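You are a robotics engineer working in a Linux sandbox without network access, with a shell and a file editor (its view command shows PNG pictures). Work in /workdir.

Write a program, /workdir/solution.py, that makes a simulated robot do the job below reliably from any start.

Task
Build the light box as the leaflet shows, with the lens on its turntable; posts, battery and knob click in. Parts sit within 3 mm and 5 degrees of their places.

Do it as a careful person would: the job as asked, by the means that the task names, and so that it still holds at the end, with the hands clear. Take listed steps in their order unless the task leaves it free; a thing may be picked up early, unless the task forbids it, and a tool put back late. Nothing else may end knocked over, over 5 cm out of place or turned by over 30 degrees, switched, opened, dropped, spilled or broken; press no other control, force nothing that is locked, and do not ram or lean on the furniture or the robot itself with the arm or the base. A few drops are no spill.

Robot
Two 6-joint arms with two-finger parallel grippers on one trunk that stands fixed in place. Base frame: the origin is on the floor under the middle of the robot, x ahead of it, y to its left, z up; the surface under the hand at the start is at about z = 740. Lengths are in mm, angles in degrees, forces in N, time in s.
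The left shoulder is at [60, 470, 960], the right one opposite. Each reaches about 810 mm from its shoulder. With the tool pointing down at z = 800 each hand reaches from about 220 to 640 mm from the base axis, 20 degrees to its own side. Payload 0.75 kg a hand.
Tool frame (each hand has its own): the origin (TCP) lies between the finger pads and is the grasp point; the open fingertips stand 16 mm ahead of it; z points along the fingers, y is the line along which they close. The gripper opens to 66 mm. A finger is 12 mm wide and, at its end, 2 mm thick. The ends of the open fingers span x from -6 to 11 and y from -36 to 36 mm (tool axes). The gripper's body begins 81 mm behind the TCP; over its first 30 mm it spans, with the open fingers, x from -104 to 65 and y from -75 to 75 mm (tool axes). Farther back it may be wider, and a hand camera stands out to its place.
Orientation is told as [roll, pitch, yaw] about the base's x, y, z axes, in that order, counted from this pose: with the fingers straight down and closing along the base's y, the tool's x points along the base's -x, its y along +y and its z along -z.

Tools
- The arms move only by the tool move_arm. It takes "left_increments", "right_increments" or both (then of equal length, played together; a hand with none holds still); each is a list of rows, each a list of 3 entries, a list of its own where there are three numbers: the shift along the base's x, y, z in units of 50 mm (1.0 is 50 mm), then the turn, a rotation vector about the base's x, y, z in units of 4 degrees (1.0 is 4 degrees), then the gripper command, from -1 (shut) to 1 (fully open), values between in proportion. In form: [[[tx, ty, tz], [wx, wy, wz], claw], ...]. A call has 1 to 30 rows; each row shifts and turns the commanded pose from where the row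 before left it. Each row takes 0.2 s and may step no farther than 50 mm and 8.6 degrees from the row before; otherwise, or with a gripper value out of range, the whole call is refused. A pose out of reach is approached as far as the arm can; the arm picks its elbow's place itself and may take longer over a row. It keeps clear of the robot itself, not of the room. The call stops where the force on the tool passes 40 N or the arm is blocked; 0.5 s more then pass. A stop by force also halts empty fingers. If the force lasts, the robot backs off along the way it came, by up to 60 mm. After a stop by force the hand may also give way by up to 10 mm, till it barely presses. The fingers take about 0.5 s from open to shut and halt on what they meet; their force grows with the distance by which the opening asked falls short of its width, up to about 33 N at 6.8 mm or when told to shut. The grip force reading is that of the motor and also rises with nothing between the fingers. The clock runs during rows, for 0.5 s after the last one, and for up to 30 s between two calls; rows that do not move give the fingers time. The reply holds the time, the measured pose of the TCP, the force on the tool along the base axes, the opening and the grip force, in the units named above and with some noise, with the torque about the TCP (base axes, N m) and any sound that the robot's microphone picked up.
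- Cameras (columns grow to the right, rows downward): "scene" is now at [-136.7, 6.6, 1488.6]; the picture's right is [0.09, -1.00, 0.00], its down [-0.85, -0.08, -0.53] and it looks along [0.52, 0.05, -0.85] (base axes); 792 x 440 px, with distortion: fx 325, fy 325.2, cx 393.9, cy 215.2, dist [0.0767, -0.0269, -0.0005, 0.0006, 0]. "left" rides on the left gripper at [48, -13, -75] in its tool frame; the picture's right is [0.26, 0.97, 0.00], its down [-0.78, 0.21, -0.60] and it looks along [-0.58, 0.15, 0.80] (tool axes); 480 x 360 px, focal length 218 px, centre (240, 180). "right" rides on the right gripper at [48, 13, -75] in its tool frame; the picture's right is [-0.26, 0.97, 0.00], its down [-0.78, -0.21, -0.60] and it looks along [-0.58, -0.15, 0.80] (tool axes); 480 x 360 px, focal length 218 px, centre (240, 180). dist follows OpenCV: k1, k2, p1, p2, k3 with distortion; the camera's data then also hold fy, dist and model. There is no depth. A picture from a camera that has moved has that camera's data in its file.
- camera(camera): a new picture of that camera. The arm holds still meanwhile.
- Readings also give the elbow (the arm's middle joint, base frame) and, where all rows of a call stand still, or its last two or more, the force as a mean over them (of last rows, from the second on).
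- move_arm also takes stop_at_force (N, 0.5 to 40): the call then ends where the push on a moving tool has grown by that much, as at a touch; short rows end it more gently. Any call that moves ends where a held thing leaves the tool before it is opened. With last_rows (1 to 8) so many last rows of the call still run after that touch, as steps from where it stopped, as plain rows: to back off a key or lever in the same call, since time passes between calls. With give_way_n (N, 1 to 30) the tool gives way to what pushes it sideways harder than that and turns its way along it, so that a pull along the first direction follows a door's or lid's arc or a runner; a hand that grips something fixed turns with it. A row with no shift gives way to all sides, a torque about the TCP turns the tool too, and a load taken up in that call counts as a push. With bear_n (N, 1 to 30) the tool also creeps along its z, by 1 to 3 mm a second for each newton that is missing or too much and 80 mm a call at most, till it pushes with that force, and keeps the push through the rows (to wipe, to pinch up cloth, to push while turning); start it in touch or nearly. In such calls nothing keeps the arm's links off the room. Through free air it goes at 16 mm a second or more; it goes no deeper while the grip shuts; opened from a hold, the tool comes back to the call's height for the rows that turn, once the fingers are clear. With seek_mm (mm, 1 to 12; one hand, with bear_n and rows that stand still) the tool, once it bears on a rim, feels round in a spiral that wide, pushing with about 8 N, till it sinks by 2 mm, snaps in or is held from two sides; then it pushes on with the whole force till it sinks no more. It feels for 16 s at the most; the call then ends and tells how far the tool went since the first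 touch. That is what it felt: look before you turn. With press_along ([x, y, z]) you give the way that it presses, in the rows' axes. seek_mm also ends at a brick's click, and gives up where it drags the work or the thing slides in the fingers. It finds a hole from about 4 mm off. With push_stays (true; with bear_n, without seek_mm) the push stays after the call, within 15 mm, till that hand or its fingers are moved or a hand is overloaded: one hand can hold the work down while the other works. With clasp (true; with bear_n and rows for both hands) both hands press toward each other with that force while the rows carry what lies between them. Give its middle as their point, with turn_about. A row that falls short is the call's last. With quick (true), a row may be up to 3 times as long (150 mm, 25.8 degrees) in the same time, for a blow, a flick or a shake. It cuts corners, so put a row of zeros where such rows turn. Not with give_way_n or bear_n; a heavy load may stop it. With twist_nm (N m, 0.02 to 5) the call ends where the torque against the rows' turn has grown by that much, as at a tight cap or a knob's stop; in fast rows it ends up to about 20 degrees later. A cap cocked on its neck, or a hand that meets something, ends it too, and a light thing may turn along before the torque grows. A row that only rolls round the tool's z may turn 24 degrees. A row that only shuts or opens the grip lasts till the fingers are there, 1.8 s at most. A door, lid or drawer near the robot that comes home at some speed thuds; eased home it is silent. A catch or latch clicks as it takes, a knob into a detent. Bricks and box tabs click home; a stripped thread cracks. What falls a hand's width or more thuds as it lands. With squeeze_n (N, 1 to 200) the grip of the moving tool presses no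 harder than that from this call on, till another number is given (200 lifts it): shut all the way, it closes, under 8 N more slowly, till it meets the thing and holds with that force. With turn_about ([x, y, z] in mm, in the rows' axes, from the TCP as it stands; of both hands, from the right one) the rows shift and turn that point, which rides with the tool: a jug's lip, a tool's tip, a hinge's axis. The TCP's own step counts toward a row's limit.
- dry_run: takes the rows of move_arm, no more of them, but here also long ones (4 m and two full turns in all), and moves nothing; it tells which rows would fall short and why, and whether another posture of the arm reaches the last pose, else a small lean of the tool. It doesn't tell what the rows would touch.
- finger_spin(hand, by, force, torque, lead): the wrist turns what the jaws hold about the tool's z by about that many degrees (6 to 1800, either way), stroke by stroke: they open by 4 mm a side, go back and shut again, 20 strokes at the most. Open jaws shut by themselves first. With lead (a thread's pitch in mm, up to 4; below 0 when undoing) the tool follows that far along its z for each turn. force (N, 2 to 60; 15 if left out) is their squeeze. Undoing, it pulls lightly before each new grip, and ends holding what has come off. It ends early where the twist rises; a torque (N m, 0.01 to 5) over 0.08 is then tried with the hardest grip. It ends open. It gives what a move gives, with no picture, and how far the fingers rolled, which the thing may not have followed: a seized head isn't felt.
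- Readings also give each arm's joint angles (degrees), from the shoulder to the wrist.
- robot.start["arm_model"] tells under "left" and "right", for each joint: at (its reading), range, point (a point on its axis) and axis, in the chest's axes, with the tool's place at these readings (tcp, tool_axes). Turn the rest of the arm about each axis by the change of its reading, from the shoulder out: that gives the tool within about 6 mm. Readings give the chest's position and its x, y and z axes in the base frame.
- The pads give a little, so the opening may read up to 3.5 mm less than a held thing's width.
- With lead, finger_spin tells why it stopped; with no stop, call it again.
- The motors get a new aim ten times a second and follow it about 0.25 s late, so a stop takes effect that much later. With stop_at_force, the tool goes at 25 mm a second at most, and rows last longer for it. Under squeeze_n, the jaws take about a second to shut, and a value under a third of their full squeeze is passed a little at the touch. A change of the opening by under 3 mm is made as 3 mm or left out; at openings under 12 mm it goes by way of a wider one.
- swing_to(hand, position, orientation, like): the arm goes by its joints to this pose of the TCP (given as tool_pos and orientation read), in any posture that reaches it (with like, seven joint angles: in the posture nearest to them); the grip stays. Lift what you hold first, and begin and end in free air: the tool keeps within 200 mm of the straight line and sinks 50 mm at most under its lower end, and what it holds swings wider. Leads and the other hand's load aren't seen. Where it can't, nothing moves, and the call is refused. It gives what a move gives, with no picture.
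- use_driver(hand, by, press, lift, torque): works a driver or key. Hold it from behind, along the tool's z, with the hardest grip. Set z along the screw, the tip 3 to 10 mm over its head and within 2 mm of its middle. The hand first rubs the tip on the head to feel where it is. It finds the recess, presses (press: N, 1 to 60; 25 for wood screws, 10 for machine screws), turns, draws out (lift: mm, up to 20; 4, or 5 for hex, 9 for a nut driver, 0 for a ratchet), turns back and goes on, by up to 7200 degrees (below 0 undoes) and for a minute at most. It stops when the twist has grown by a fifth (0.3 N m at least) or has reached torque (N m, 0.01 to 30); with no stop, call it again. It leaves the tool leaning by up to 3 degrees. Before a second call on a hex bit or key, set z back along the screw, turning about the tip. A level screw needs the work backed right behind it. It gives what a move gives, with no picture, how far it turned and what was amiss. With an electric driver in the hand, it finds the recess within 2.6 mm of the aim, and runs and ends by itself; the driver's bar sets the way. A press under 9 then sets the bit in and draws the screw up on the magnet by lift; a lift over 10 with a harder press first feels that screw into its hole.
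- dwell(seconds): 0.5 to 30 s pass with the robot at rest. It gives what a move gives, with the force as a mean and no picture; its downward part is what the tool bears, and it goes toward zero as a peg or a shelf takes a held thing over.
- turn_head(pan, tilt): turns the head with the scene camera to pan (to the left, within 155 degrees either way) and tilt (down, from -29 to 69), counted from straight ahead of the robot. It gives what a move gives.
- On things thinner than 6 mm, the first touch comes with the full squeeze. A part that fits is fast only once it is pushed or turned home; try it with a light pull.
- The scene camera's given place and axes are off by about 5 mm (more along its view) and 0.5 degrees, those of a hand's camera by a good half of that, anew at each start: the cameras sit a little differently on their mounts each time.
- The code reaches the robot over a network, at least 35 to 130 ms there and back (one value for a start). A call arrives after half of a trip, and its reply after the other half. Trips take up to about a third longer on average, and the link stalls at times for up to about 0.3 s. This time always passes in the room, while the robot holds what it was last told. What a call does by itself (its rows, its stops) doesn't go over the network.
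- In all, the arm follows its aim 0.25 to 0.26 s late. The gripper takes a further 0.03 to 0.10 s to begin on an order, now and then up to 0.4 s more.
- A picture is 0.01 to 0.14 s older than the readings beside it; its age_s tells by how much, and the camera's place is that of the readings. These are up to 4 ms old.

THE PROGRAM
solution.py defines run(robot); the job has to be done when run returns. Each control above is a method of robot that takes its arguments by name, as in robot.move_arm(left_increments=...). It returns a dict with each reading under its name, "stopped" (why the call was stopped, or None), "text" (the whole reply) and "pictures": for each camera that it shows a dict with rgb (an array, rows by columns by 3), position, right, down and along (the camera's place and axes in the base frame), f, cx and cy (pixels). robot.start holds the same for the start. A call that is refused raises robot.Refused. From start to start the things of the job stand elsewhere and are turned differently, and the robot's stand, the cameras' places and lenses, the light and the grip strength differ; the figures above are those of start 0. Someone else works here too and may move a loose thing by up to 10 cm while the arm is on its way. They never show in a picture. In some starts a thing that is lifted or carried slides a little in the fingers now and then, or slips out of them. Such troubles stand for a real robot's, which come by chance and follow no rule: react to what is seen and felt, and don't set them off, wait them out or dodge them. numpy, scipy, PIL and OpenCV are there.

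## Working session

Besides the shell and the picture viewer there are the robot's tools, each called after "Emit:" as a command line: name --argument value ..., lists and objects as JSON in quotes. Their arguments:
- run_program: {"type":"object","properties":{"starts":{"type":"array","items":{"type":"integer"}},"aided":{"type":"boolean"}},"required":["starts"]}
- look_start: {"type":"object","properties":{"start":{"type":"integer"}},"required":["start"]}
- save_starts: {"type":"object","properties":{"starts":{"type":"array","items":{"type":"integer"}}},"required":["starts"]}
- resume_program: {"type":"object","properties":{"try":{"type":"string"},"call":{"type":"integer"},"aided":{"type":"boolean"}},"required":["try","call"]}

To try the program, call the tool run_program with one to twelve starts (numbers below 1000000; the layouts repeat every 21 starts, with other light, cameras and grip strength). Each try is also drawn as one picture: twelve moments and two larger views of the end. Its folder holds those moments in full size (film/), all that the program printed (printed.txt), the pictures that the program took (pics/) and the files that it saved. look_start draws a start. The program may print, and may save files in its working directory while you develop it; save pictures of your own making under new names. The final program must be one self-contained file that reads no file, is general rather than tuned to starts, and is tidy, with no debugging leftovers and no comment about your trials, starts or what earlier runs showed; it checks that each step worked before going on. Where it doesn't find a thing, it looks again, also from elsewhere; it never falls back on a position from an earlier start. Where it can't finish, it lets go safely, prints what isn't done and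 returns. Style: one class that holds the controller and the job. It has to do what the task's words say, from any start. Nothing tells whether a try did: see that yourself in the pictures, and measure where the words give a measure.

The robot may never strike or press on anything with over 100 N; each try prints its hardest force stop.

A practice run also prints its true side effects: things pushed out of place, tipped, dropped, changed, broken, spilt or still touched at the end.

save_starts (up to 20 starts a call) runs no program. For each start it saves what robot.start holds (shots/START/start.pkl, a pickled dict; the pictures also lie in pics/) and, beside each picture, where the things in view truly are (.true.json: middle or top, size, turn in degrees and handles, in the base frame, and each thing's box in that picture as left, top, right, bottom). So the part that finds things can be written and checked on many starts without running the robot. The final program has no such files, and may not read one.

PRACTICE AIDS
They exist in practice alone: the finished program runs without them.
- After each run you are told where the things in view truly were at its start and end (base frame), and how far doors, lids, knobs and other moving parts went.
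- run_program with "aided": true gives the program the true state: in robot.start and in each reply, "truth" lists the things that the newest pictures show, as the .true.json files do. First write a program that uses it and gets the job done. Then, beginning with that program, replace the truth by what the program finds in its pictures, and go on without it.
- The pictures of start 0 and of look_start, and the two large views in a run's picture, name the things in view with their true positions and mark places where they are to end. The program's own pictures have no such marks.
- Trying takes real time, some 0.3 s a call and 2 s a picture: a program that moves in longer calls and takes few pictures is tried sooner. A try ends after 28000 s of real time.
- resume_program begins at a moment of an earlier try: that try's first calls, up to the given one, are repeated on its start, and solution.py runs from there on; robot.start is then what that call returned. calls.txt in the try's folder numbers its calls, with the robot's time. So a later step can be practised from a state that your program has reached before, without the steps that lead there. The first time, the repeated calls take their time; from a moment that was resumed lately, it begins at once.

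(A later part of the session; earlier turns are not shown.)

```bash
cd /workdir && cat src/3_*.py src/4_*.py
```

```text
# ---------------------------------------------------------------- pictures

HUES = {"orange": (0.72, 0.45), "gold": (0.33, 0.9), "green": (-0.5, 0.3), "red": (0.8, 0.1)}


def project(view, points):
    """Pixels of points in the camera's frame."""
    depth = np.maximum(points[..., 2], 1.0)
    x, y = points[..., 0] / depth, points[..., 1] / depth
    if view.dist is not None:
        k1, k2, p1, p2, k3 = view.dist
        r = np.minimum(x * x + y * y, 2.5)
        gain = 1 + r * (k1 + r * (k2 + r * k3))
        x, y = x * gain + 2 * p1 * x * y + p2 * (r + 2 * x * x), y * gain + p1 * (r + 2 * y * y) + 2 * p2 * x * y
    return np.stack([x, y], -1) * view.focal + view.centre


def sample(image, pixels):
    """The image at pixels of any shape; zero outside it."""
    flat = pixels.reshape(-1, 2).astype(np.float32)
    padded = np.vstack([flat, np.zeros((-len(flat) % 1024 + 1024, 2), np.float32)]).reshape(-1, 1024, 2)
    values = cv2.remap(image, padded, None, cv2.INTER_LINEAR)
    return values.reshape((-1,) + image.shape[2:])[:len(flat)].reshape(pixels.shape[:-1] + image.shape[2:])


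def blank_out(mask, pixels):
    hull = cv2.convexHull(np.clip(pixels, -4000, 4000).round().astype(np.int32))
    cv2.fillConvexPoly(mask, hull, 0)


def facing(eye, edges):
    """Which edge rows show toward an eye, and which of them are outline."""
    toward = unit(eye - edges[:, :3])
    a, b = dot(toward, edges[:, 6:9]), dot(toward, edges[:, 9:12])
    outline = (a > 0) != (b > 0)
    return np.where(edges[:, 12] == CURVED, outline, np.maximum(a, b) > 0.05), outline


def marks(view, T, edges, tint):
    """Pixels of edge rows, the direction across them, and the step in colour expected that way."""
    outline = facing(inv(T)[:3, 3], edges)[1]
    signed = np.abs(edges[:, 12]) == 1
    inward = np.where(signed[:, None], -edges[:, 9:12], -edges[:, 6:9] - edges[:, 9:12])
    pixels, ahead, inner = (project(view, put(T, edges[:, :3] + 0.2 * d)) for d in (0, edges[:, 3:6], inward))
    across = unit(ahead - pixels)[:, ::-1] * [-1, 1]
    across *= np.where(dot(across, inner - pixels) < 0, -1, 1)[:, None]
    return pixels, across, np.where(signed[:, None], edges[:, 12:] * unit([1, 1, 1]), outline[:, None] * tint)


def contrast(difference, expected):
    return np.where(expected.any(-1), dot(difference, expected), norm(difference)) / np.sqrt(3)


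def pixel_steps(view, T, points, across):
    """How far each pixel goes across its edge for a step of the body."""
    pixels = project(view, put(T, points))
    slope = np.stack([dot(project(view, put(T, points + 0.1 * d)) - pixels, across) / 0.1 for d in (X, Y, Z)], 1)
    return np.hstack([slope, np.cross(points, slope) * RAD])


def nearest_steps(view, pixels, across, expected, reach):
    """Offset and strength of the likeliest step in colour within reach of each pixel."""
    offsets = np.arange(-reach - 1, reach + 1.01, 0.5)
    along = across[:, ::-1] * [1, -1]
    where = pixels[:, None] + offsets[:, None] * across[:, None]
    profile = sum(sample(view.image, where + k * along[:, None]) for k in (-1, 0, 1)) / 3
    strength = contrast(profile[:, 2:] - profile[:, :-2], expected[:, None])
    before, here, after = strength[:, :-2], strength[:, 1:-1], strength[:, 2:]
    peaks = (here >= before) & (here > after) & (here > 2)
    merit = np.where(peaks, np.sqrt(np.abs(here)) * np.exp(-0.5 * (offsets[2:-2] / (0.8 * reach))**2), 0)
    best = np.arange(len(pixels)), merit.argmax(1)
    a, b, c = before[best], here[best], after[best]
    found = merit[best] > 0
    return np.where(found, offsets[best[1] + 2] + 0.25 * (a - c) / np.minimum(a - 2 * b + c, -1e-6), 0), b * found


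def search_edges(view, T, edges, tint, cov, random):
    """The step of the body, among those that cov allows, that lays its edges best on the picture."""
    edges = edges[::1 + len(edges) // 90]
    pixels, across, expected = marks(view, T, edges, tint)
    root = np.linalg.cholesky(cov)
    spread = np.sqrt(np.mean(norm(pixel_steps(view, T, edges[:, :3], across) @ root)**2))
    best, scale = np.zeros((1, 6)), 1.3
    while spread * scale > 1.2:
        blur = np.clip(spread * scale / 5, 1, 4)
        image = cv2.GaussianBlur(view.image, (0, 0), blur)
        count = 2500 if spread * scale > 4 else 700
        tries = np.vstack([best, best[random.integers(len(best), size=count)] + scale * random.normal(size=(count, 6))])
        pixels = project(view, put(T @ twist(tries @ root.T), edges[:, :3]))
        step = contrast(sample(image, pixels + blur * across) - sample(image, pixels - blur * across), expected)
        merit = (step / (np.abs(step) + 15) * sample(view.free, pixels)).mean(1) - 0.003 * dot(tries, tries)
        best, scale = tries[np.argsort(-merit)[:12]], scale / 2.5
    return best[0] @ root.T


def fit_edges(view, T, edges, tint, cov, step):
    """Refines a step of the body. Gives it with its covariance and the share of edge rows that were met."""
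    prior = np.linalg.inv(cov)
    for reach in (4, 3, 2, 2):
        now = T @ twist(step)
        pixels, across, expected = marks(view, now, edges, tint)
        offset, strength = nearest_steps(view, pixels, across, expected, reach)
        strength *= sample(view.free, pixels) > 0.99
        J, change = pixel_steps(view, now, edges[:, :3], across), np.zeros(6)
        for width in np.array([0.6, 0.4, 0.25, 0.25]) * reach:
            weight = np.minimum(strength / 10, 1) / (1 + ((offset - J @ change) / width)**2)**2 / 0.7**2
            information = prior + J.T @ (J * weight[:, None])
            change = np.linalg.solve(information, J.T @ (weight * offset) - prior @ step)
        step = untwist(twist(step) @ twist(change))
    return step, np.linalg.inv(information), np.mean((strength > 3) & (np.abs(offset - J @ change) < 0.8))


def likeness(view, colour):
    """From 0 to 1, how much each pixel has the colour of a part."""
    brightness = view.image.mean(2)
    bright = view.image[(brightness > np.median(brightness)) & (view.image.max(2) < 250)]
    logs = np.log((view.image + 12) / (np.median(bright, 0) + 12))
    chroma = logs[..., :2] - logs[..., 1:]

    def hue(name):
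        aim = np.array(HUES[name])
        return np.clip(3 * chroma @ aim / dot(aim, aim) - 0.6, 0, 1) * np.clip((unit(chroma) @ unit(aim) - 0.85) / 0.1, 0, 1)

    dark = np.clip(-logs.max(2) / 0.7, 0, 1)
    if colour == "red ring":
        red = hue("red")
        return (np.maximum(dark, red) * cv2.dilate(red, np.ones((view.span, view.span)))).astype(np.float32)
    return (dark if colour == "dark" else hue(colour)).astype(np.float32)


# ---------------------------------------------------------------- the job

DRIFT = [0.7, 0.7, 0.7, 0.15, 0.15, 0.15]  # what an arm's error changes by from posture to posture
SLIDE = np.array([1.5, 0.4, 1.5, 0.4, 1.5, 0.4])  # how a part may shift between the pads
KNOCK = np.array([6, 6, 0.01, 0.01, 0.01, 2])  # how a thing may shift on its support
FIXED = [0.01] * 6


def strain(q, leeway=0):
    """Cost of postures; infinite beyond the joints' limits."""
    over = np.stack([(42 - q[..., 2]) / 10, (30 - q[..., 4]) / 8, (q[..., 4] - 105) / 8,
                     (np.abs(q[..., 3]) - 120) / 25, (np.abs(q[..., 5]) - 135) / 20], -1)
    allowed = ((q > LOWEST_JOINTS - leeway) & (q < HIGHEST_JOINTS + leeway)).all(-1)
    return np.where(allowed, (np.maximum(over, 0)**2).sum(-1), np.inf)


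def cheapest(costs, surcharge, chunk=48, patience=30):
    """Index and total of the least cost, working out the dear surcharge only where it can matter."""
    order = np.argsort(costs)[:np.isfinite(costs).sum()]
    best, least = None, np.inf
    for at in range(0, min(len(order), chunk * patience), chunk):
        some = order[at:at + chunk]
        if costs[some[0]] + 0.3 >= least:
            break
        totals = costs[some] + surcharge(some)
        if totals.min() < least:
            best, least = some[totals.argmin()], totals.min()
    return best, least


def best_of(plans):
    return min((plan for plan in plans if plan), key=lambda plan: plan.cost, default=None)


def apart(a, a_radii, b, b_radii):
    """The least gap between two sets of balls."""
    squares = dot(a, a)[..., :, None] + dot(b, b)[..., None, :] - 2 * a @ np.swapaxes(b, -1, -2)
    return (np.sqrt(np.maximum(squares, 0)) - a_radii[:, None] - b_radii).min((-1, -2))


def opening(width):
    return np.minimum(width + 16, WIDEST)


class LightBoxBuilder:
    """Sees, plans and moves. A step that goes wrong raises RuntimeError and is tried again."""

    def __init__(self, robot):
        self.robot = robot
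        self.random = np.random.default_rng(0)
        self.nodes, self.cov = [], np.zeros((0, 0))
        self.arms = [self.new_arm("left", -1), self.new_arm("right", 1)]
        self.neck = self.new_node("neck", None, frame(), FIXED)
        self.head = self.new_node("scene", self.neck, frame(), [5, 5, 8, 0.6, 0.6, 0.6])
        self.deck = self.new_node("deck", None, frame(), FIXED, edges=DECK_EDGES, solids=DECK_SOLIDS)
        self.table = None
        self.parts = []
        self.clicked = False
        for sort, T in RACKED:
            self.new_part(sort, T, [1, 0.7, 0.7, 0.7, 0.7, 2 if sort is POST else 0.5]).sure = True
        self.take_readings(robot.start)
        for arm in self.arms:
            self.rest(arm)

    # ------------------------------------------------------------ what is where

    def new_node(self, name, parent, T, spread, **more):
        """A frame that hangs on another one and takes six numbers of the filter's state."""
        at = len(self.cov)
        node = Record(name=name, parent=parent, T=T, at=slice(at, at + 6), arm=None, solids=None, tint=np.zeros(3), fast=False)
        vars(node).update(more)
        self.cov = np.pad(self.cov, (0, 6))
        self.nodes.append(node)
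        self.doubt(node, spread)
        return node

    def new_arm(self, name, side):
        arm = Record(name=name, side=side, offset=np.zeros(6), claw=1.0, load=None, width=0.0, hand=hand_balls(side))
        arm.hand[:, 3] += np.where(arm.hand[:, 4] == 0, 4, 1.2 - arm.hand[:, 2] / 40)
        arm.joints = self.new_node("joints", None, frame(), [1, 1, 1, 2.5, 2.5, 4], arm=arm)
        arm.flange = self.new_node("flange", arm.joints, frame(), [1.5, 1.5, 1.5, 0.3, 0.3, 0.3])
        arm.tool = self.new_node("fingers", arm.flange, frame(), DRIFT, edges=finger_edges(WIDEST), fast=True)
        arm.camera = self.new_node(name, arm.tool, camera_mount(side), [2.5, 2.5, 2.5, 0.3, 0.3, 0.3])
        return arm

    def new_part(self, sort, T, spread):
        part = self.new_node(sort.name, self.deck, T, spread, kind=sort, edges=sort.edges, solids=sort.solids,
                             tint=sort.tint, place=None, sure=False)
        self.parts.append(part)
        return part

    def other(self, arm):
        return self.arms[arm is self.arms[0]]

    def posture(self, arm):
        return arm.read + arm.offset

    def world(self, node):
        if node.arm:
            return links(node.arm.side, self.posture(node.arm))[-1]
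        return node.T if node.parent is None else self.world(node.parent) @ node.T

    def doubt(self, node, spread, about=frame(), anew=False):
        """Widens, or sets anew, the uncertainty of a node, by spreads along the axes of `about`."""
        if anew:
            self.cov[node.at], self.cov[:, node.at] = 0, 0
        carry = adjoint(about)
        self.cov[node.at, node.at] += carry @ np.diag(np.square(spread)) @ carry.T

    def hang(self, part, parent, spread, about):
        """Makes a part ride with another frame; `about` is given in the base frame."""
        T = self.world(part)
        part.parent, part.T = parent, inv(self.world(parent)) @ T
        self.doubt(part, spread, inv(T) @ about, anew=True)

    def influence(self, node, into):
        """How the filter's state moves a node, as a step of the frame `into`."""
        A = np.zeros((6, len(self.cov)))
        while node is not None:
            if node.arm:
                A[:, node.at] = joint_steps(node.arm.side, self.posture(node.arm), into)
            else:
                A[:, node.at] = adjoint(inv(into) @ self.world(node))
            node = node.parent
        return A

    def uncertainty(self, part):
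        """How far a part's feet may lie, on the level, from where they are thought to be over the deck."""
        spreads = []
        for foot in frame(put(self.world(part), part.kind.feet)):
            A = (self.influence(part, foot) - self.influence(self.deck, foot))[:2]
            spreads.append(np.linalg.eigvalsh(A @ self.cov @ A.T)[-1])
        return np.sqrt(max(spreads))

    def correct(self, change):
        for node in self.nodes:
            if node.arm:
                node.arm.offset = node.arm.offset + change[node.at]
            else:
                node.T = node.T @ twist(change[node.at])

    def take_readings(self, reply):
        for arm in self.arms:
            axes = Rotation.from_euler("xyz", reply[arm.name + "_orientation"], degrees=True).as_matrix()
            arm.read = joints_for(arm.side, frame(reply[arm.name + "_tool_pos"], axes) @ pointing(0, 0))
            arm.gap = reply[arm.name + "_finger_gap"]

    # ------------------------------------------------------------ seeing

    def take_picture(self, arm=None):
        """A view through a hand's camera, or through the head's."""
        camera = arm.camera if arm else self.head
        picture = self.robot.camera(camera=camera.name)["pictures"][camera.name]
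        axes = np.array([picture["right"], picture["down"], picture["along"]]).T
        T = frame(picture["position"], Rotation.from_matrix(axes).as_matrix())
        view = Record(camera=camera, arm=arm, image=cv2.GaussianBlur(picture["rgb"].astype(np.float32), (0, 0), 0.6),
                      focal=np.array([picture["f"], picture.get("fy", picture["f"])]), dist=picture.get("dist"),
                      centre=np.array([picture["cx"], picture["cy"]]) - 0.5)
        view.free = np.pad(np.ones(np.subtract(view.image.shape[:2], 12), np.float32), 6)
        if arm:
            arm.read = joints_for(arm.side, T @ inv(camera_mount(arm.side)))
        else:
            self.neck.T = T
        return view

    def look(self, arm=None, *bodies):
        """Takes a picture and fits the deck and some bodies to it. Gives the view with each body's share of edges met."""
        view = self.take_picture(arm)
        if arm:
            self.mask_fingers(view)
        self.doubt(self.deck, [0.15, 0.15, 0.001, 0.001, 0.001, 0.03])
        view.met = [self.fit(view, body) for body in (self.deck,) + bodies][1:]
        return view

    def mask_fingers(self, view):
        fingers = np.ones_like(view.free)
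        for way in (-1, 1):
            corners = (np.vstack([FINGER, FINGER_ROOT]) + [0, view.arm.gap / 2, 0]) * [1, way, 1]
            blank_out(fingers, project(view, put(inv(view.camera.T), corners)))
        view.free *= cv2.erode(fingers, np.ones((7, 7)))

    def blockers(self, but=None):
        """Balls of the arms that may stand in a line of sight."""
        sets = [self.balls(arm, self.posture(arm), arm.gap) for arm in self.arms if arm is not but]
        return np.vstack([np.c_[centres, radii] for centres, radii in sets])

    def edges_in_view(self, view, body, T):
        edges = body.edges[facing(inv(T)[:3, 3], body.edges)[0]]
        points = put(T, edges[:, :3])
        edges = edges[(points[:, 2] > 15) & (sample(view.free, project(view, points)) > 0.99)]
        if body.solids is not None:
            eye = self.world(view.camera)
            room = self.room(body, (eye @ T, body.solids))
            edges = edges[~hidden(eye[:3, 3], put(eye @ T, edges[:, :3]), room, self.blockers(view.arm))]
        return edges

    def match(self, view, body, T, cov):
        """The step, within cov, that lays a body at T on its edges in a view, and how many of them it meets."""
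        edges = self.edges_in_view(view, body, T)
        if len(edges) >= 12:
            step = search_edges(view, T, edges, body.tint, cov, self.random)
            edges = self.edges_in_view(view, body, T @ twist(step))
        if len(edges) >= 12:
            step, after, met = fit_edges(view, T, edges, body.tint, cov, step)
            if step @ np.linalg.solve(cov, step) < 45:
                return Record(step=step, cov=after, met=met, count=met * len(edges))
        return Record(met=0.0, count=0)

    def mishap(self, body):
        """The covariance of a shift that a body may have suffered unnoticed."""
        if body.parent is None or body.parent is self.deck:
            carry = adjoint(frame(axes=body.T[:3, :3].T)) * KNOCK
        else:
            carry = adjoint(inv(body.T) @ frame(PAD)) * SLIDE * 5
        return carry @ carry.T

    def fit(self, view, body, least=0.45):
        """Corrects the state by a body's edges in a view, if enough of them are met. Gives their share, or 0."""
        def seen():
            return inv(self.world(view.camera)) @ self.world(body)

        T, there = seen(), self.world(body)
        A = self.influence(body, there) - self.influence(view.camera, there)
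        cov = A @ self.cov @ A.T + 1e-6 * np.eye(6)
        match = self.match(view, body, T, cov)
        if match.met < 0.88 and not body.fast:
            mishap = self.mishap(body)
            bold = self.match(view, body, T, cov + mishap)
            if bold.met > max(match.met + 0.1, 0.6) and bold.count > max(match.count + 4, 25):
                self.cov[body.at, body.at] += mishap
                match, cov = bold, cov + mishap
        if match.met < least:
            return 0.0
        gain = np.linalg.solve(cov, A @ self.cov).T
        for _ in range(3):
            self.correct(gain @ untwist(inv(seen()) @ T @ twist(match.step)))
        self.cov -= gain @ (cov - match.cov) @ gain.T
        self.cov = (self.cov + self.cov.T) / 2
        return match.met

    def turn_battery(self, view, part):
        """Tells the battery's ends apart by the seam near its foot, and its faces by the white label."""
        def marks_seen(T):
            to_camera = inv(self.world(view.camera)) @ self.world(part.parent) @ T
            way = np.sign(inv(to_camera)[1, 3])
            points = grid(np.arange(4, 60, 0.5), [13 * way], np.arange(-20, 21, 2))[:, ::-1]
            face = np.log(sample(view.image.sum(2), project(view, put(to_camera, points))) + 30).reshape(-1, 21)
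            rows = np.median(face, 1)
            seam = max(min(rows[k - 4], rows[k + 4]) - rows[k] for k in range(17, 28))
            return seam + 0.1 * ((np.percentile(face, 97) - np.median(face) > 0.3) == (way < 0))

        middle = frame(part.kind.middle)
        turns = middle @ each(spin(Y, [0, 90, 180, 270]), spin(Z, [0, 180])) @ inv(middle)
        turn = max(turns, key=lambda turn: marks_seen(part.T @ turn))
        part.T, carry = part.T @ turn, adjoint(inv(turn))
        self.cov[part.at] = carry @ self.cov[part.at]
        self.cov[:, part.at] = self.cov[:, part.at] @ carry.T

    def unexplained(self, view):
        """The pixels on which neither the robot nor a known raised thing lies."""
        mask, back = view.free.copy(), inv(self.world(view.camera))
        placed = [(self.world(part), part.solids) for part in self.parts]
        for T, solids in placed + [(self.world(self.deck), DECK_SOLIDS[2:] * [1, 1, 0, 1, 1, 0, 1] + [0, 0, -8, 0, 0, 12, 0])]:
            for solid in solids:
                points = put(back @ T, skin([solid + [0, 0, 0, 2, 2, 1, 0]], max(solid[3:6]) / 2))
                if points[:, 2].min() > 10:
                    blank_out(mask, project(view, points))
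        balls = self.blockers(view.arm)
        points = put(back, balls[:, :3])
        for pixel, depth, radius in zip(project(view, points), points[:, 2], balls[:, 3]):
            if depth > radius and norm(pixel) < 3000:
                cv2.circle(mask, pixel.round().astype(int), int(view.focal[0] * (radius + 8) / depth) + 1, 0, -1)
        return mask

    def detect(self, view, sort, spots):
        """The resting pose, at one of some spots of the deck's frame, that best covers a patch of a part's colour."""
        to_camera = inv(self.world(view.camera)) @ self.world(self.deck)
        spots = np.c_[spots, ground(spots)]
        view.span = int(np.clip(90 * view.focal[0] / np.median(norm(put(to_camera, spots))), 5, 200))
        mask = self.unexplained(view)
        layers = np.dstack([likeness(view, sort.colour) * mask, mask])
        best, most = None, 0.0
        for rest in sort.rests:
            body = put(rest, skin(sort.solids[:1] - [0, 0, 0, 1.5, 1.5, 1.5, 0], 5))
            middle = body.mean(0)
            floor = put(rest, skin(sort.solids))[:, 2].min()
            rest, body = shift(-middle[0], -middle[1], -floor) @ rest, body - [middle[0], middle[1], floor]
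            inside = body[self.random.permutation(len(body))[:48]]
            half, round_ = np.abs(body[:, :2]).max(0) + 9, sort.solids[0, 6] > 0 and abs(rest[2, 2]) > 0.9
            around = circle(half[0], 0) if round_ else rim(-half[0], half[0], -half[1], half[1], 0, step=half.sum() / 10)
            around = around[:, :3] + [0, 0, body[:, 2].mean()]
            lit = sample(layers, project(view, put(to_camera, spots + [0, 0, body[:, 2].mean()])))[:, 0]
            near = spots[np.argsort(-lit)[:min(2500, (lit > 0.15).sum())]]
            for yaw in [0] if round_ else np.arange(0, 180, 300 / half.max()):
                poses = frame(near) @ spin(Z, yaw)
                within, without = (sample(layers, project(view, put(to_camera @ poses, points))).mean(1)
                                   for points in (inside, around))
                merit = within[:, 0] / np.maximum(within[:, 1], 0.7) - without[:, 0] / np.maximum(without[:, 1], 0.3)
                if len(near) and merit.max() > most:
                    best, most = poses[merit.argmax()] @ rest, merit.max()
        return best, most
```

```bash
cd /workdir && cat src/5_*.py src/6_*.py
```

```text
    # ------------------------------------------------------------ planning

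    def room(self, but=None, *more):
        placed = [(self.world(body), body.solids) for body in self.parts + [self.deck] if body is not but]
        leaflet = [] if self.table is None else [(self.table @ LEAFLET[0], LEAFLET[1])]
        return arrange(placed + leaflet + [(frame(), SURROUNDINGS), *more])

    def solve(self, arm, T):
        return joints_for(arm.side, T @ inv(arm.flange.T @ arm.tool.T))

    def tool_at(self, arm, q):
        return links(arm.side, q)[-1] @ arm.flange.T @ arm.tool.T

    def hand_at(self, arm, T, gap):
        return put(T, arm.hand[:, :3] + (np.asarray(gap)[..., None] / 2 * arm.hand[:, 4])[..., None] * Y)

    def balls(self, arm, q, gap):
        """Centres and radii of the balls that fill hand and arm."""
        _, shoulder, elbow, _, wrist, flange = links(arm.side, q)
        shoulder, elbow, wrist = (T[..., None, :3, 3] for T in (shoulder, elbow, wrist))
        fore = wrist + (elbow - wrist) * np.linspace(0.15, 1, 6)[:, None]
        upper = elbow + (shoulder - elbow) * np.array([[0.2], [0.4]])
        hand = self.hand_at(arm, flange @ arm.flange.T @ arm.tool.T, gap)
        return np.concatenate([hand, fore, upper], -2), np.r_[arm.hand[:, 3], [42] * 5, [52] * 3]

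    def clearance(self, arm, q, gap, room, load=None, others=None):
        """The least gap between an arm, with a load, and the room or other balls."""
        centres, radii = self.balls(arm, q, gap)
        if load is not None:
            carried = put(self.tool_at(arm, q) @ load.T, load.kind.balls[:, :3])
            centres, radii = np.concatenate([centres, carried], -2), np.r_[radii, load.kind.balls[:, 3]]
        gaps = (distance(centres, room) - radii).min(-1)
        return gaps if others is None else np.minimum(gaps, apart(centres, radii, others[:, :3], others[:, 3]) - 10)

    def route(self, arm, goal, margin):
        """Joint postures that lead to a goal clear of everything, or None."""
        room, others = self.room(arm.load), self.blockers(arm)
        ends = np.array([self.posture(arm), goal])
        spare = self.clearance(arm, ends, arm.gap, room, arm.load, others) - 1.5

        def excess(q):
            needed = np.minimum(margin, (spare + 0.1 * norm((q[:, None] - ends) * LEVERS)).min(1))
            return self.clearance(arm, q, arm.gap, room, arm.load, others) - needed

        def linked(a, b):
            between = np.linspace(a, b, 3 + int(norm((b - a) * LEVERS) / 12))
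            return (excess(between[2::5]) >= 0).all() and (excess(between) >= 0).all()

        if spare[1] < -4:
            return None
        if linked(*ends):
            return ends
        vias = self.detours(arm, ends)
        vias = np.vstack([ends, vias[excess(vias) > 0][:260]])
        lengths = norm((vias[:, None] - vias) * LEVERS)
        tight = 25 / (np.clip(excess(vias), 0, 80) + 8)
        weights, tested = lengths * (1 + lengths / 500) * (1 + tight + tight[:, None]) + 30, set()
        for _ in range(200):
            onward = dijkstra(weights, indices=1, return_predecessors=True)[1]
            if onward[0] < 0:
                return None
            path = [0]
            while path[-1] != 1:
                path.append(onward[path[-1]])
            blocked = [(a, b) for a, b in zip(path, path[1:]) if (a, b) not in tested and not linked(vias[a], vias[b])]
            tested.update(zip(path, path[1:]))
            for a, b in blocked:
                weights[a, b] = weights[b, a] = 0
            if not blocked:
                kept = [0]
                while kept[-1] < len(path) - 1:
                    kept.append(next(k for k in range(len(path) - 1, kept[-1], -1)
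                                     if k == kept[-1] + 1 or linked(vias[path[kept[-1]]], vias[path[k]])))
                return vias[path][kept]
        return None

    def detours(self, arm, ends):
        """Postures worth passing between two others: drawn back and up from either, or raised from the way between."""
        count = 200
        scale = self.random.uniform(0.05, 1, (count, 1))**1.5
        up, back = 260 * scale.T * self.random.uniform(0, 1, (2, count))**2
        tools = shift(z=up) @ self.tool_at(arm, ends)[np.arange(count) % 2] @ shift(z=-back)
        drawn = self.solve(arm, tools @ twist(self.random.normal(size=(count, 6)) * scale * [25, 25, 25, 12, 12, 12]))
        between = ends[0] + np.clip(self.random.uniform(-0.2, 1.2, (count, 1)), 0, 1) * (ends[1] - ends[0])
        raised = between + 1.3 * scale * (self.random.normal(size=(count, 6)) * [12, 14, 14, 16, 16, 12] + [0, -20, 0, 0, 0, 0])
        vias = self.random.permutation(np.vstack([drawn, raised]))
        return vias[np.isfinite(strain(vias))]

    def reach_cost(self, arm, tools, rise, leeway=0):
        """Strain of gripping or letting go at tool frames, with the way in along the fingers and the way up."""
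        q = self.solve(arm, np.stack([tools, tools @ shift(z=-STAND_OFF), shift(z=rise) @ tools]))
        return np.where(np.abs(q - q[0]).max((0, -1)) < 50, strain(q, leeway).max(0), np.inf)

    def crowding(self, arm, tools, widths, rise, room, leeway=0):
        """Cost of how near the same moves come to other things."""
        stops = [(tools @ shift(z=-back), opening(widths)) for back in (0, 12, 28, STAND_OFF)]
        stops += [(shift(z=up) @ tools, widths) for up in (rise / 2, rise)]
        gaps, alive = np.full(len(tools), 30.0), np.arange(len(tools))
        for T, gap in stops:
            gaps[alive] = np.minimum(gaps[alive], leeway + self.clearance(arm, self.solve(arm, T[alive]), gap[alive], room))
            alive = np.flatnonzero(gaps > 0)
        return np.where(gaps > 0, 5 / (np.abs(gaps) + 1.5), np.inf)

    def access(self, arm, sort, T, grips, widths, rise, room, leeway=0):
        """For each grip on a part at T, the least cost among the part's like turns and the tool frame for it."""
        tools = each(T @ sort.turns, grips).reshape(len(sort.turns), len(grips), 4, 4)
        costs = self.reach_cost(arm, tools, rise, leeway)
        costs += norm(self.solve(arm, tools)[..., 3::2]) / 150
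        open_ = np.isfinite(costs)
        costs[open_] += self.crowding(arm, tools[open_], np.broadcast_to(widths, costs.shape)[open_], rise, room, leeway)
        return costs.min(0), tools[costs.argmin(0), np.arange(len(grips))]

    def final_grips(self, part, place):
        """For each arm, the cost of building the part in with each grip."""
        sort, room = part.kind, self.room(part)
        goal = self.world(self.deck) @ place
        return [sort.costs + self.access(arm, sort, goal, sort.grips, sort.widths, sort.entry + 14, room)[0]
                for arm in self.arms]

    def plan_set_down(self, arm, part, grip, width, finals):
        """Where to put a part down so that a hand can take it with a final grip, or else with any."""
        sort, room, deck = part.kind, self.room(part), self.world(self.deck)
        spots = np.vstack([grid([-72, -36, 0, 36, 72], [-72, -36, 0, 36, 72]), grid([-115, -70], [-200, -260, -320])])
        lying = each(spin(Z, np.arange(0, 360, 15)), np.array([
            shift(z=-put(rest, skin(sort.solids))[:, 2].min()) @ shift(*-put(rest, [sort.middle])[0, :2]) @ rest
            for rest in sort.rests]))
        poses = deck @ each(frame(np.c_[spots, ground(spots)]), lying)
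        above = distance(put(shift(z=40) @ poses, sort.balls[:, :3]), room)
        beside = distance(put(shift(z=14) @ poses, sort.balls[:, :3]), room)
        costs = self.reach_cost(arm, poses @ grip, 30)
        open_ = np.flatnonzero(np.isfinite(costs) & ((np.minimum(above, beside) - sort.balls[:, 3]).min(1) > 9))
        costs = costs[open_] + self.crowding(arm, poses[open_] @ grip, np.full(len(open_), width), 30, room)
        keep = np.argsort(costs + self.random.uniform(0, 1, len(costs)))[:min(150, np.isfinite(costs).sum())]
        poses, costs = poses[open_][keep], costs[keep]
        plans = [Record(cost=cost + 25, pose=pose, taker=None) for cost, pose in zip(costs[:1], poses)]
        for taker, final in zip(self.arms, finals):
            good = np.argsort(final)[:min(24, np.isfinite(final).sum())]
            grips = each(sort.turns[::1 + len(sort.turns) // 13], sort.grips[good])
            if len(grips) and len(poses):
                which = np.resize(good, len(grips))
                tools = each(poses, grips)
                totals = (costs[:, None] + final[which]).ravel() + self.reach_cost(taker, tools, sort.rise)
                widths = np.resize(sort.widths[which], len(tools))
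                best, cost = cheapest(totals, lambda k: self.crowding(taker, tools[k], widths[k], sort.rise, room))
                if best is not None:
                    plans.append(Record(cost=cost, pose=poses[best // len(grips)], taker=None))
        return best_of(plans)

    def plan_hand_over(self, arm, part, grip, width, finals):
        """How to hold a part out so that the other hand can take it with a final grip."""
        sort, taker, room = part.kind, self.other(arm), self.room(part)
        final = finals[taker is self.arms[1]]
        good = np.argsort(final)[:min(60, np.isfinite(final).sum())]
        grips = each(sort.turns[::1 + len(sort.turns) // 13], sort.grips[good])
        which, radii = np.resize(good, len(grips)), arm.hand[:, 3]
        gaps = np.full(len(grips), 30.0)
        for leaving, coming in ((0, 0), (25, 0), (0, 25)):
            giving = self.hand_at(arm, grip @ shift(z=-leaving), opening(width))
            taking = self.hand_at(taker, grips @ shift(z=-coming), opening(sort.widths[which]))
            gaps = np.minimum(gaps, apart(taking, radii, giving, radii))
        grips, which, gaps = grips[gaps > 4], which[gaps > 4], gaps[gaps > 4]
        if not len(grips):
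            return None
        turns = pointing(*grid(np.arange(-120, 121, 20), np.arange(0, 106, 15), [-90, -45, 0, 45, 90, 180]).T)
        poses = turns @ inv(frame(axes=grip[:3, :3])) @ frame(-sort.middle)
        poses = each(frame(grid([330, 410], [-140, -70, 0, 70, 140], [1030, 1080])), poses)
        costs = self.reach_cost(arm, poses @ grip, 0) + 1.5 * (1 - poses[:, 2, 2]) + (poses[:, 2, 3] - 900) / 150
        keep = np.argsort(costs + self.random.uniform(0, 1.5, len(costs)))[:min(400, np.isfinite(costs).sum())]
        poses, tools = poses[keep], each(poses[keep], grips)
        totals = (costs[keep, None] + final[which] + 15 / gaps).ravel() + self.reach_cost(taker, tools, 0)
        load = Record(T=inv(grip), kind=sort)

        def crowded(k):
            giving, taking = self.solve(arm, poses[k // len(grips)] @ grip), self.solve(taker, tools[k] @ shift(z=-20))
            gap = np.minimum(self.clearance(arm, giving, WIDEST, room, load), self.clearance(taker, taking, WIDEST, room))
            (a, a_radii), (b, b_radii) = self.balls(arm, giving, width), self.balls(taker, taking, width)
            return np.where((gap > 25) & (apart(a[:, -12:], a_radii[-12:], b, b_radii) > 20)
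                            & (apart(a, a_radii, b[:, -12:], b_radii[-12:]) > 20), 0, np.inf)

        best, cost = cheapest(totals, crowded)
        if best is None:
            return None
        return Record(cost=cost, pose=poses[best // len(grips)], taker=taker, grip=grips[best % len(grips)],
                      width=sort.widths[which[best % len(grips)]])

    def plan_change(self, arm, part, grip, width, finals):
        """The best way from a grip to a final one."""
        plans = [self.plan_set_down(arm, part, grip, width, finals)] if part.kind.set_down else []
        if not any(plan and plan.cost < 25 for plan in plans):
            plans.append(self.plan_hand_over(arm, part, grip, width, finals))
        return best_of(plans)

    def plan_pick(self, part, finals, direct_only=False):
        """The arm and grip with which to take up a resting part."""
        sort, room, T = part.kind, self.room(part), self.world(part)
        costs, tools = (np.concatenate(column) for column in zip(*[
            self.access(arm, sort, T, sort.grips, sort.widths, sort.rise, room) for arm in self.arms]))

        def pick(k, cost):
            return Record(cost=cost, part=part, arm=self.arms[k // len(sort.grips)], grip=inv(T) @ tools[k],
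                          width=sort.widths[k % len(sort.grips)])

        direct = costs + np.concatenate(finals)
        plans = [pick(direct.argmin(), direct.min())] if np.isfinite(direct.min()) else []
        if direct.min() > 9 and not direct_only:
            costs = costs + np.tile(sort.costs, 2)
            for k in np.argsort(costs + self.random.uniform(0, 2, len(costs)))[:min(30, np.isfinite(costs).sum())]:
                plan = pick(k, costs[k] + 3)
                change = self.plan_change(plan.arm, part, plan.grip, plan.width, finals)
                if change:
                    plan.cost += change.cost
                    plans.append(plan)
                if sum(plan.cost < 25 for plan in plans) > 3 or len(plans) > 7:
                    break
        return best_of(plans)

    def plan_fetch(self, sort, place):
        parts = self.loose(sort)
        parts = [part for part in parts if norm((part.T - place)[:2, 3]) < 25] or parts
        finals = self.final_grips(parts[0], place)
        plan = best_of(self.plan_pick(part, finals, direct_only=True) for part in parts)
        return plan if plan and plan.cost < 9 else best_of([plan] + [self.plan_pick(part, finals) for part in parts[:2]])

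    def plan_board(self, steps):
        """Where the deck should stand for the parts of some steps to be had and built in."""
        deck, plans = self.deck.T, []
        x, y = self.table[:2, 3]
        for goal in [(min(x, HANDY_DECK), y), (NEAREST_DECK + 25, y), (NEAREST_DECK, y), (NEAREST_DECK, y + 35)]:
            if any(plan.cost < 9 * len(steps) for plan in plans):
                break
            self.deck.T = frame(np.r_[goal, deck[2, 3]], deck[:3, :3])
            fetches = [self.plan_fetch(sort, place) for sort, place in steps]
            plans.append(Record(goal=np.array(goal), cost=len(plans) + sum(fetch.cost if fetch else 100 for fetch in fetches)))
        self.deck.T = deck
        return best_of(plans).goal

    def plan_stroke(self, tools, costs, width, way, room):
        """The arm and the one of some tool frames with which to start along a way."""
        plans = []
        for arm in self.arms:
            totals = costs + self.reach_cost(arm, tools, 20) + self.reach_cost(arm, frame(way) @ tools, 20)
            totals += norm(self.solve(arm, tools)[..., 3::2]) / 150
            best, cost = cheapest(totals, lambda k: self.crowding(arm, tools[k], np.full(len(k), width), 20, room))
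            plans += [] if best is None else [Record(cost=cost, arm=arm, tool=tools[best])]
        return best_of(plans)

    def plan_touch(self, point, gap, way, wish):
        """How to bring the fingertips to a point and on along a way, the fingers pointing about as wished."""
        choices = grid(np.arange(-90, 91, 15), np.arange(0, 46, 7.5), [-90, -45, 0, 45, 90])
        tools = frame(point) @ pointing(*choices.T) @ frame(-TIP)
        plan = self.plan_stroke(tools, 10 * norm(tools[:, :3, 2] - wish)**2, gap, way, self.room())
        if plan is None:
            raise RuntimeError("no hand can push there")
        return plan

    def viewpoint(self, arm, points, others=None, unlike=(), nearest=130, margin=20):
        """A posture from which an arm's camera sees points well, if possible from another side than before."""
        middle = points.mean(0)
        ray = camera_mount(arm.side)[:3, :3] @ unit([0, -0.2, 1])
        aimed = frame(axes=Rotation.align_vectors([Z], [ray])[0].as_matrix())
        choices = grid(np.array([1, 1.3, 1.7, 2.3, 3.1]) * nearest, np.arange(-150, 151, 15), [15, 30, 45, 60, 72],
                       [-90, -60, -30, 0, 30, 60, 90, 180])
        looks = pointing(*choices[:, 1:].T)
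        tools = frame(middle) @ looks @ shift(z=-choices[:, 0]) @ aimed @ frame(-arm.camera.T[:3, 3])
        q = self.solve(arm, tools)
        costs = 0.3 * strain(q) + 3 * np.log(choices[:, 0]) + ((choices[:, 2] - 45) / 35)**2
        costs += norm((q - self.posture(arm)) * LEVERS) / 900
        for direction in unlike:
            costs += 3 * np.maximum(looks[:, :3, 2] @ direction, 0)**8
        room, others = self.room(), self.blockers(arm) if others is None else others
        view = Record(arm=Record(gap=WIDEST), camera=arm.camera, dist=None, focal=218, centre=(240, 180),
                      free=np.pad(np.ones((330, 450), np.float32), 15))
        self.mask_fingers(view)

        def unseen(k):
            clear = self.clearance(arm, q[k], WIDEST, room, None, others) > margin
            eyes, shares = tools[k[clear]] @ arm.camera.T, np.zeros(len(k))
            shown = sample(view.free, project(view, put(inv(eyes), points))) > 0.99
            shares[clear] = (shown & ~hidden(eyes[:, None, :3, 3], points, room, others)).mean(1)
            return np.where(shares > 0, -4 * np.log(shares + 0.01), np.inf)

        best, cost = cheapest(costs, unseen, 128, 40)
        return None if best is None else Record(arm=arm, q=q[best], cost=cost, along=unit(middle - put(tools[best], [arm.camera.T[:3, 3]])[0]))

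    # ------------------------------------------------------------ moving

    def send(self, arm, orders):
        """Plays joint orders as rows. Gives the reason for a stop, if any."""
        q = [arm.order]
        for order in orders:
            q += list(np.linspace(q[-1], order, 2 + int(strides(arm.side, np.array([q[-1], order]))[0] / 0.9))[1:])
        for at in range(0, len(q) - 1, 30):
            some = np.array(q[at:at + 31])
            poses = links(arm.side, some - sag(some))[-1]
            shifts, turns = np.diff(poses[:, :3, 3], axis=0), untwist(poses[1:] @ inv(poses[:-1]))[:, 3:]
            rows = [[(by / 50).tolist(), (turn / 4).tolist(), arm.claw] for by, turn in zip(shifts, turns)]
            reply = self.robot.move_arm(**{arm.name + "_increments": rows})
            before, arm.order = arm.read, some[-1]
            self.take_readings(reply)
            self.wander(arm, norm((arm.read - before) * LEVERS))
            self.clicked |= any(word in str(reply.get("heard")) for word in ("snap", "click"))
            if reply["stopped"]:
                self.rest(arm)
                return reply["stopped"]
        return None

    def rest(self, arm):
        """Takes the posture that the arm has come to as the one that it was told."""
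        arm.aim, arm.order = arm.read.copy(), arm.read.copy()

    def wander(self, arm, way):
        """The farther a hand goes, the less its present error tells about the next."""
        kept = np.exp(-(way / 250)**1.5)
        arm.tool.T = twist(kept * untwist(arm.tool.T))
        self.cov[arm.tool.at] *= kept
        self.cov[:, arm.tool.at] *= kept
        self.doubt(arm.tool, np.sqrt(1 - kept**2) * np.array(DRIFT))

    def give(self, arm, q, force):
        """How far the joints yield while the fingers exert a force."""
        pad = frame(put(self.tool_at(arm, q), [PAD])[0])
        return force @ joint_steps(arm.side, q, pad)[:3] / RAD / 1000 / STIFFNESS

    def follow(self, arm, postures, trust=1.0, force=None):
        """Moves through postures, leading each joint by its slack. `trust` is the share of the miss at the end
        that is laid to the arm's own errors and not to chance or to a touch."""
        aims = np.vstack([arm.aim, paced(arm.side, np.vstack([arm.aim, postures - arm.offset]))])
        steps, lead, orders = np.diff(aims, axis=0), np.clip(arm.order - arm.aim, -slack(arm.aim), slack(arm.aim)), []
        for aim, step in zip(aims, np.vstack([steps[:1], steps])):
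            lead = np.where(np.abs(step * LEVERS) > 0.08, np.sign(step) * slack(aim), lead)
            orders.append(aim + lead + (0 if force is None else self.give(arm, aim + arm.offset, force)))
        arm.aim = aims[-1]
        stopped = self.send(arm, np.array(orders + orders[-1:]))
        if stopped:
            raise RuntimeError(f"the {arm.name} arm was stopped: {stopped}")
        miss = trust * (arm.read - arm.aim)
        arm.aim, arm.order = arm.aim + miss, arm.order + miss

    def aimed(self, arm):
        return self.tool_at(arm, arm.aim + arm.offset)

    def straight(self, arm, T):
        """Postures on the straight line from where the tool is aimed to T."""
        start = self.aimed(arm)
        step = untwist(inv(start) @ T)
        q = self.solve(arm, start @ twist(np.linspace(0, 1, 2 + int(norm(step) / 10))[1:, None] * step))
        if not np.isfinite(strain(q, 4)).all() or np.abs(q[-1] - arm.aim).max() > 90:
            raise RuntimeError(f"the {arm.name} arm can't go straight there")
        return q

    def slide(self, arm, T, trust=1.0):
        """Goes straight to T. Gives by how much the tool fell short, in the base frame."""
        self.follow(arm, self.straight(arm, T), trust)
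        return T[:3, 3] - self.world(arm.tool)[:3, 3]

    def creep(self, arm, T, heading, points, trust):
        """Goes on toward T without turning shoulder or elbow back, which would make them jump.
        The wrist rather leans a little to keep points of the tool on their lines."""
        here, goal = arm.aim + arm.offset, self.straight(arm, T)[-1]
        J = joint_steps(arm.side, goal, frame(put(T, points).mean(0)))
        onward = np.linalg.solve(J, np.r_[heading, 0, 0, 0]) * [0, 1, 1, 0, 0, 0]
        J = np.vstack([J[:3] - 0.7 * np.outer(heading, heading) @ J[:3], 1.5 * J[3:]])
        bounds = np.where(onward > 0, here, -np.inf), np.where(onward < 0, here, np.inf)
        self.follow(arm, lsq_linear(J, J @ goal, bounds, "bvls").x[None], trust)

    def settle(self, arm, T, heading, points, within):
        """Creeps up to T along a heading, again till points of the tool lie within a distance of their lines."""
        for _ in range(4):
            self.creep(arm, T, heading, points, 0.6)
            if norm(np.cross(put(self.world(arm.tool), points) - put(T, points), heading)).max() < within:
                return

    def bear_down(self, arm, T, force):
        """Pushes straight down, the tool being at T. Gives the reason for a stop, if any."""
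        q = self.solve(arm, T)
        give = self.give(arm, q, -force * Z)
        stopped = self.send(arm, [q - arm.offset + give + np.clip(12 * give, -slack(q), slack(q))] * 3)
        arm.aim = arm.read
        return stopped

    def ease(self, arm):
        """Stops pushing and stays."""
        self.send(arm, arm.read[None])
        self.rest(arm)

    def set_gap(self, arm, gap):
        claw = float(2 * gap / WIDEST - 1)
        if claw != arm.claw:
            arm.claw = claw
            self.send(arm, arm.order[None])

    def way_to(self, arm, goal, margins):
        """A route with the widest margin that can be had; the other arm makes way where it must."""
        other = self.other(arm)
        path = self.route(arm, goal, margins[0])
        if path is None and goal is not PARKED and other.load is None and not self.parked(other):
            self.park(other)
            path = self.route(arm, goal, margins[0])
        for margin in margins[1:]:
            path = self.route(arm, goal, margin) if path is None else path
        return path

    def travel(self, arm, goal):
        path = self.way_to(arm, goal, (22, 14, 8, 4))
        if path is None:
            raise RuntimeError(f"no free way for the {arm.name} arm")
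        self.follow(arm, path[1:])

    def parked(self, arm):
        return np.abs(self.posture(arm) - PARKED).max() < 5

    def park(self, *arms):
        for arm in sorted(arms, key=lambda arm: -self.world(arm.tool)[2, 3]):
            if not self.parked(arm):
                self.travel(arm, PARKED)

    def sweep(self, arm, tools):
        """The balls of an arm at tool frames that it is about to go to."""
        centres, radii = self.balls(arm, self.solve(arm, np.array(tools)), WIDEST)
        return np.c_[centres.reshape(-1, 3), np.tile(radii, len(tools))]

    def make_way(self, arm, tools):
        other = self.other(arm)
        if self.clearance(other, self.posture(other), other.gap, self.room(), None, self.sweep(arm, tools)) < 8:
            self.park(other)
```

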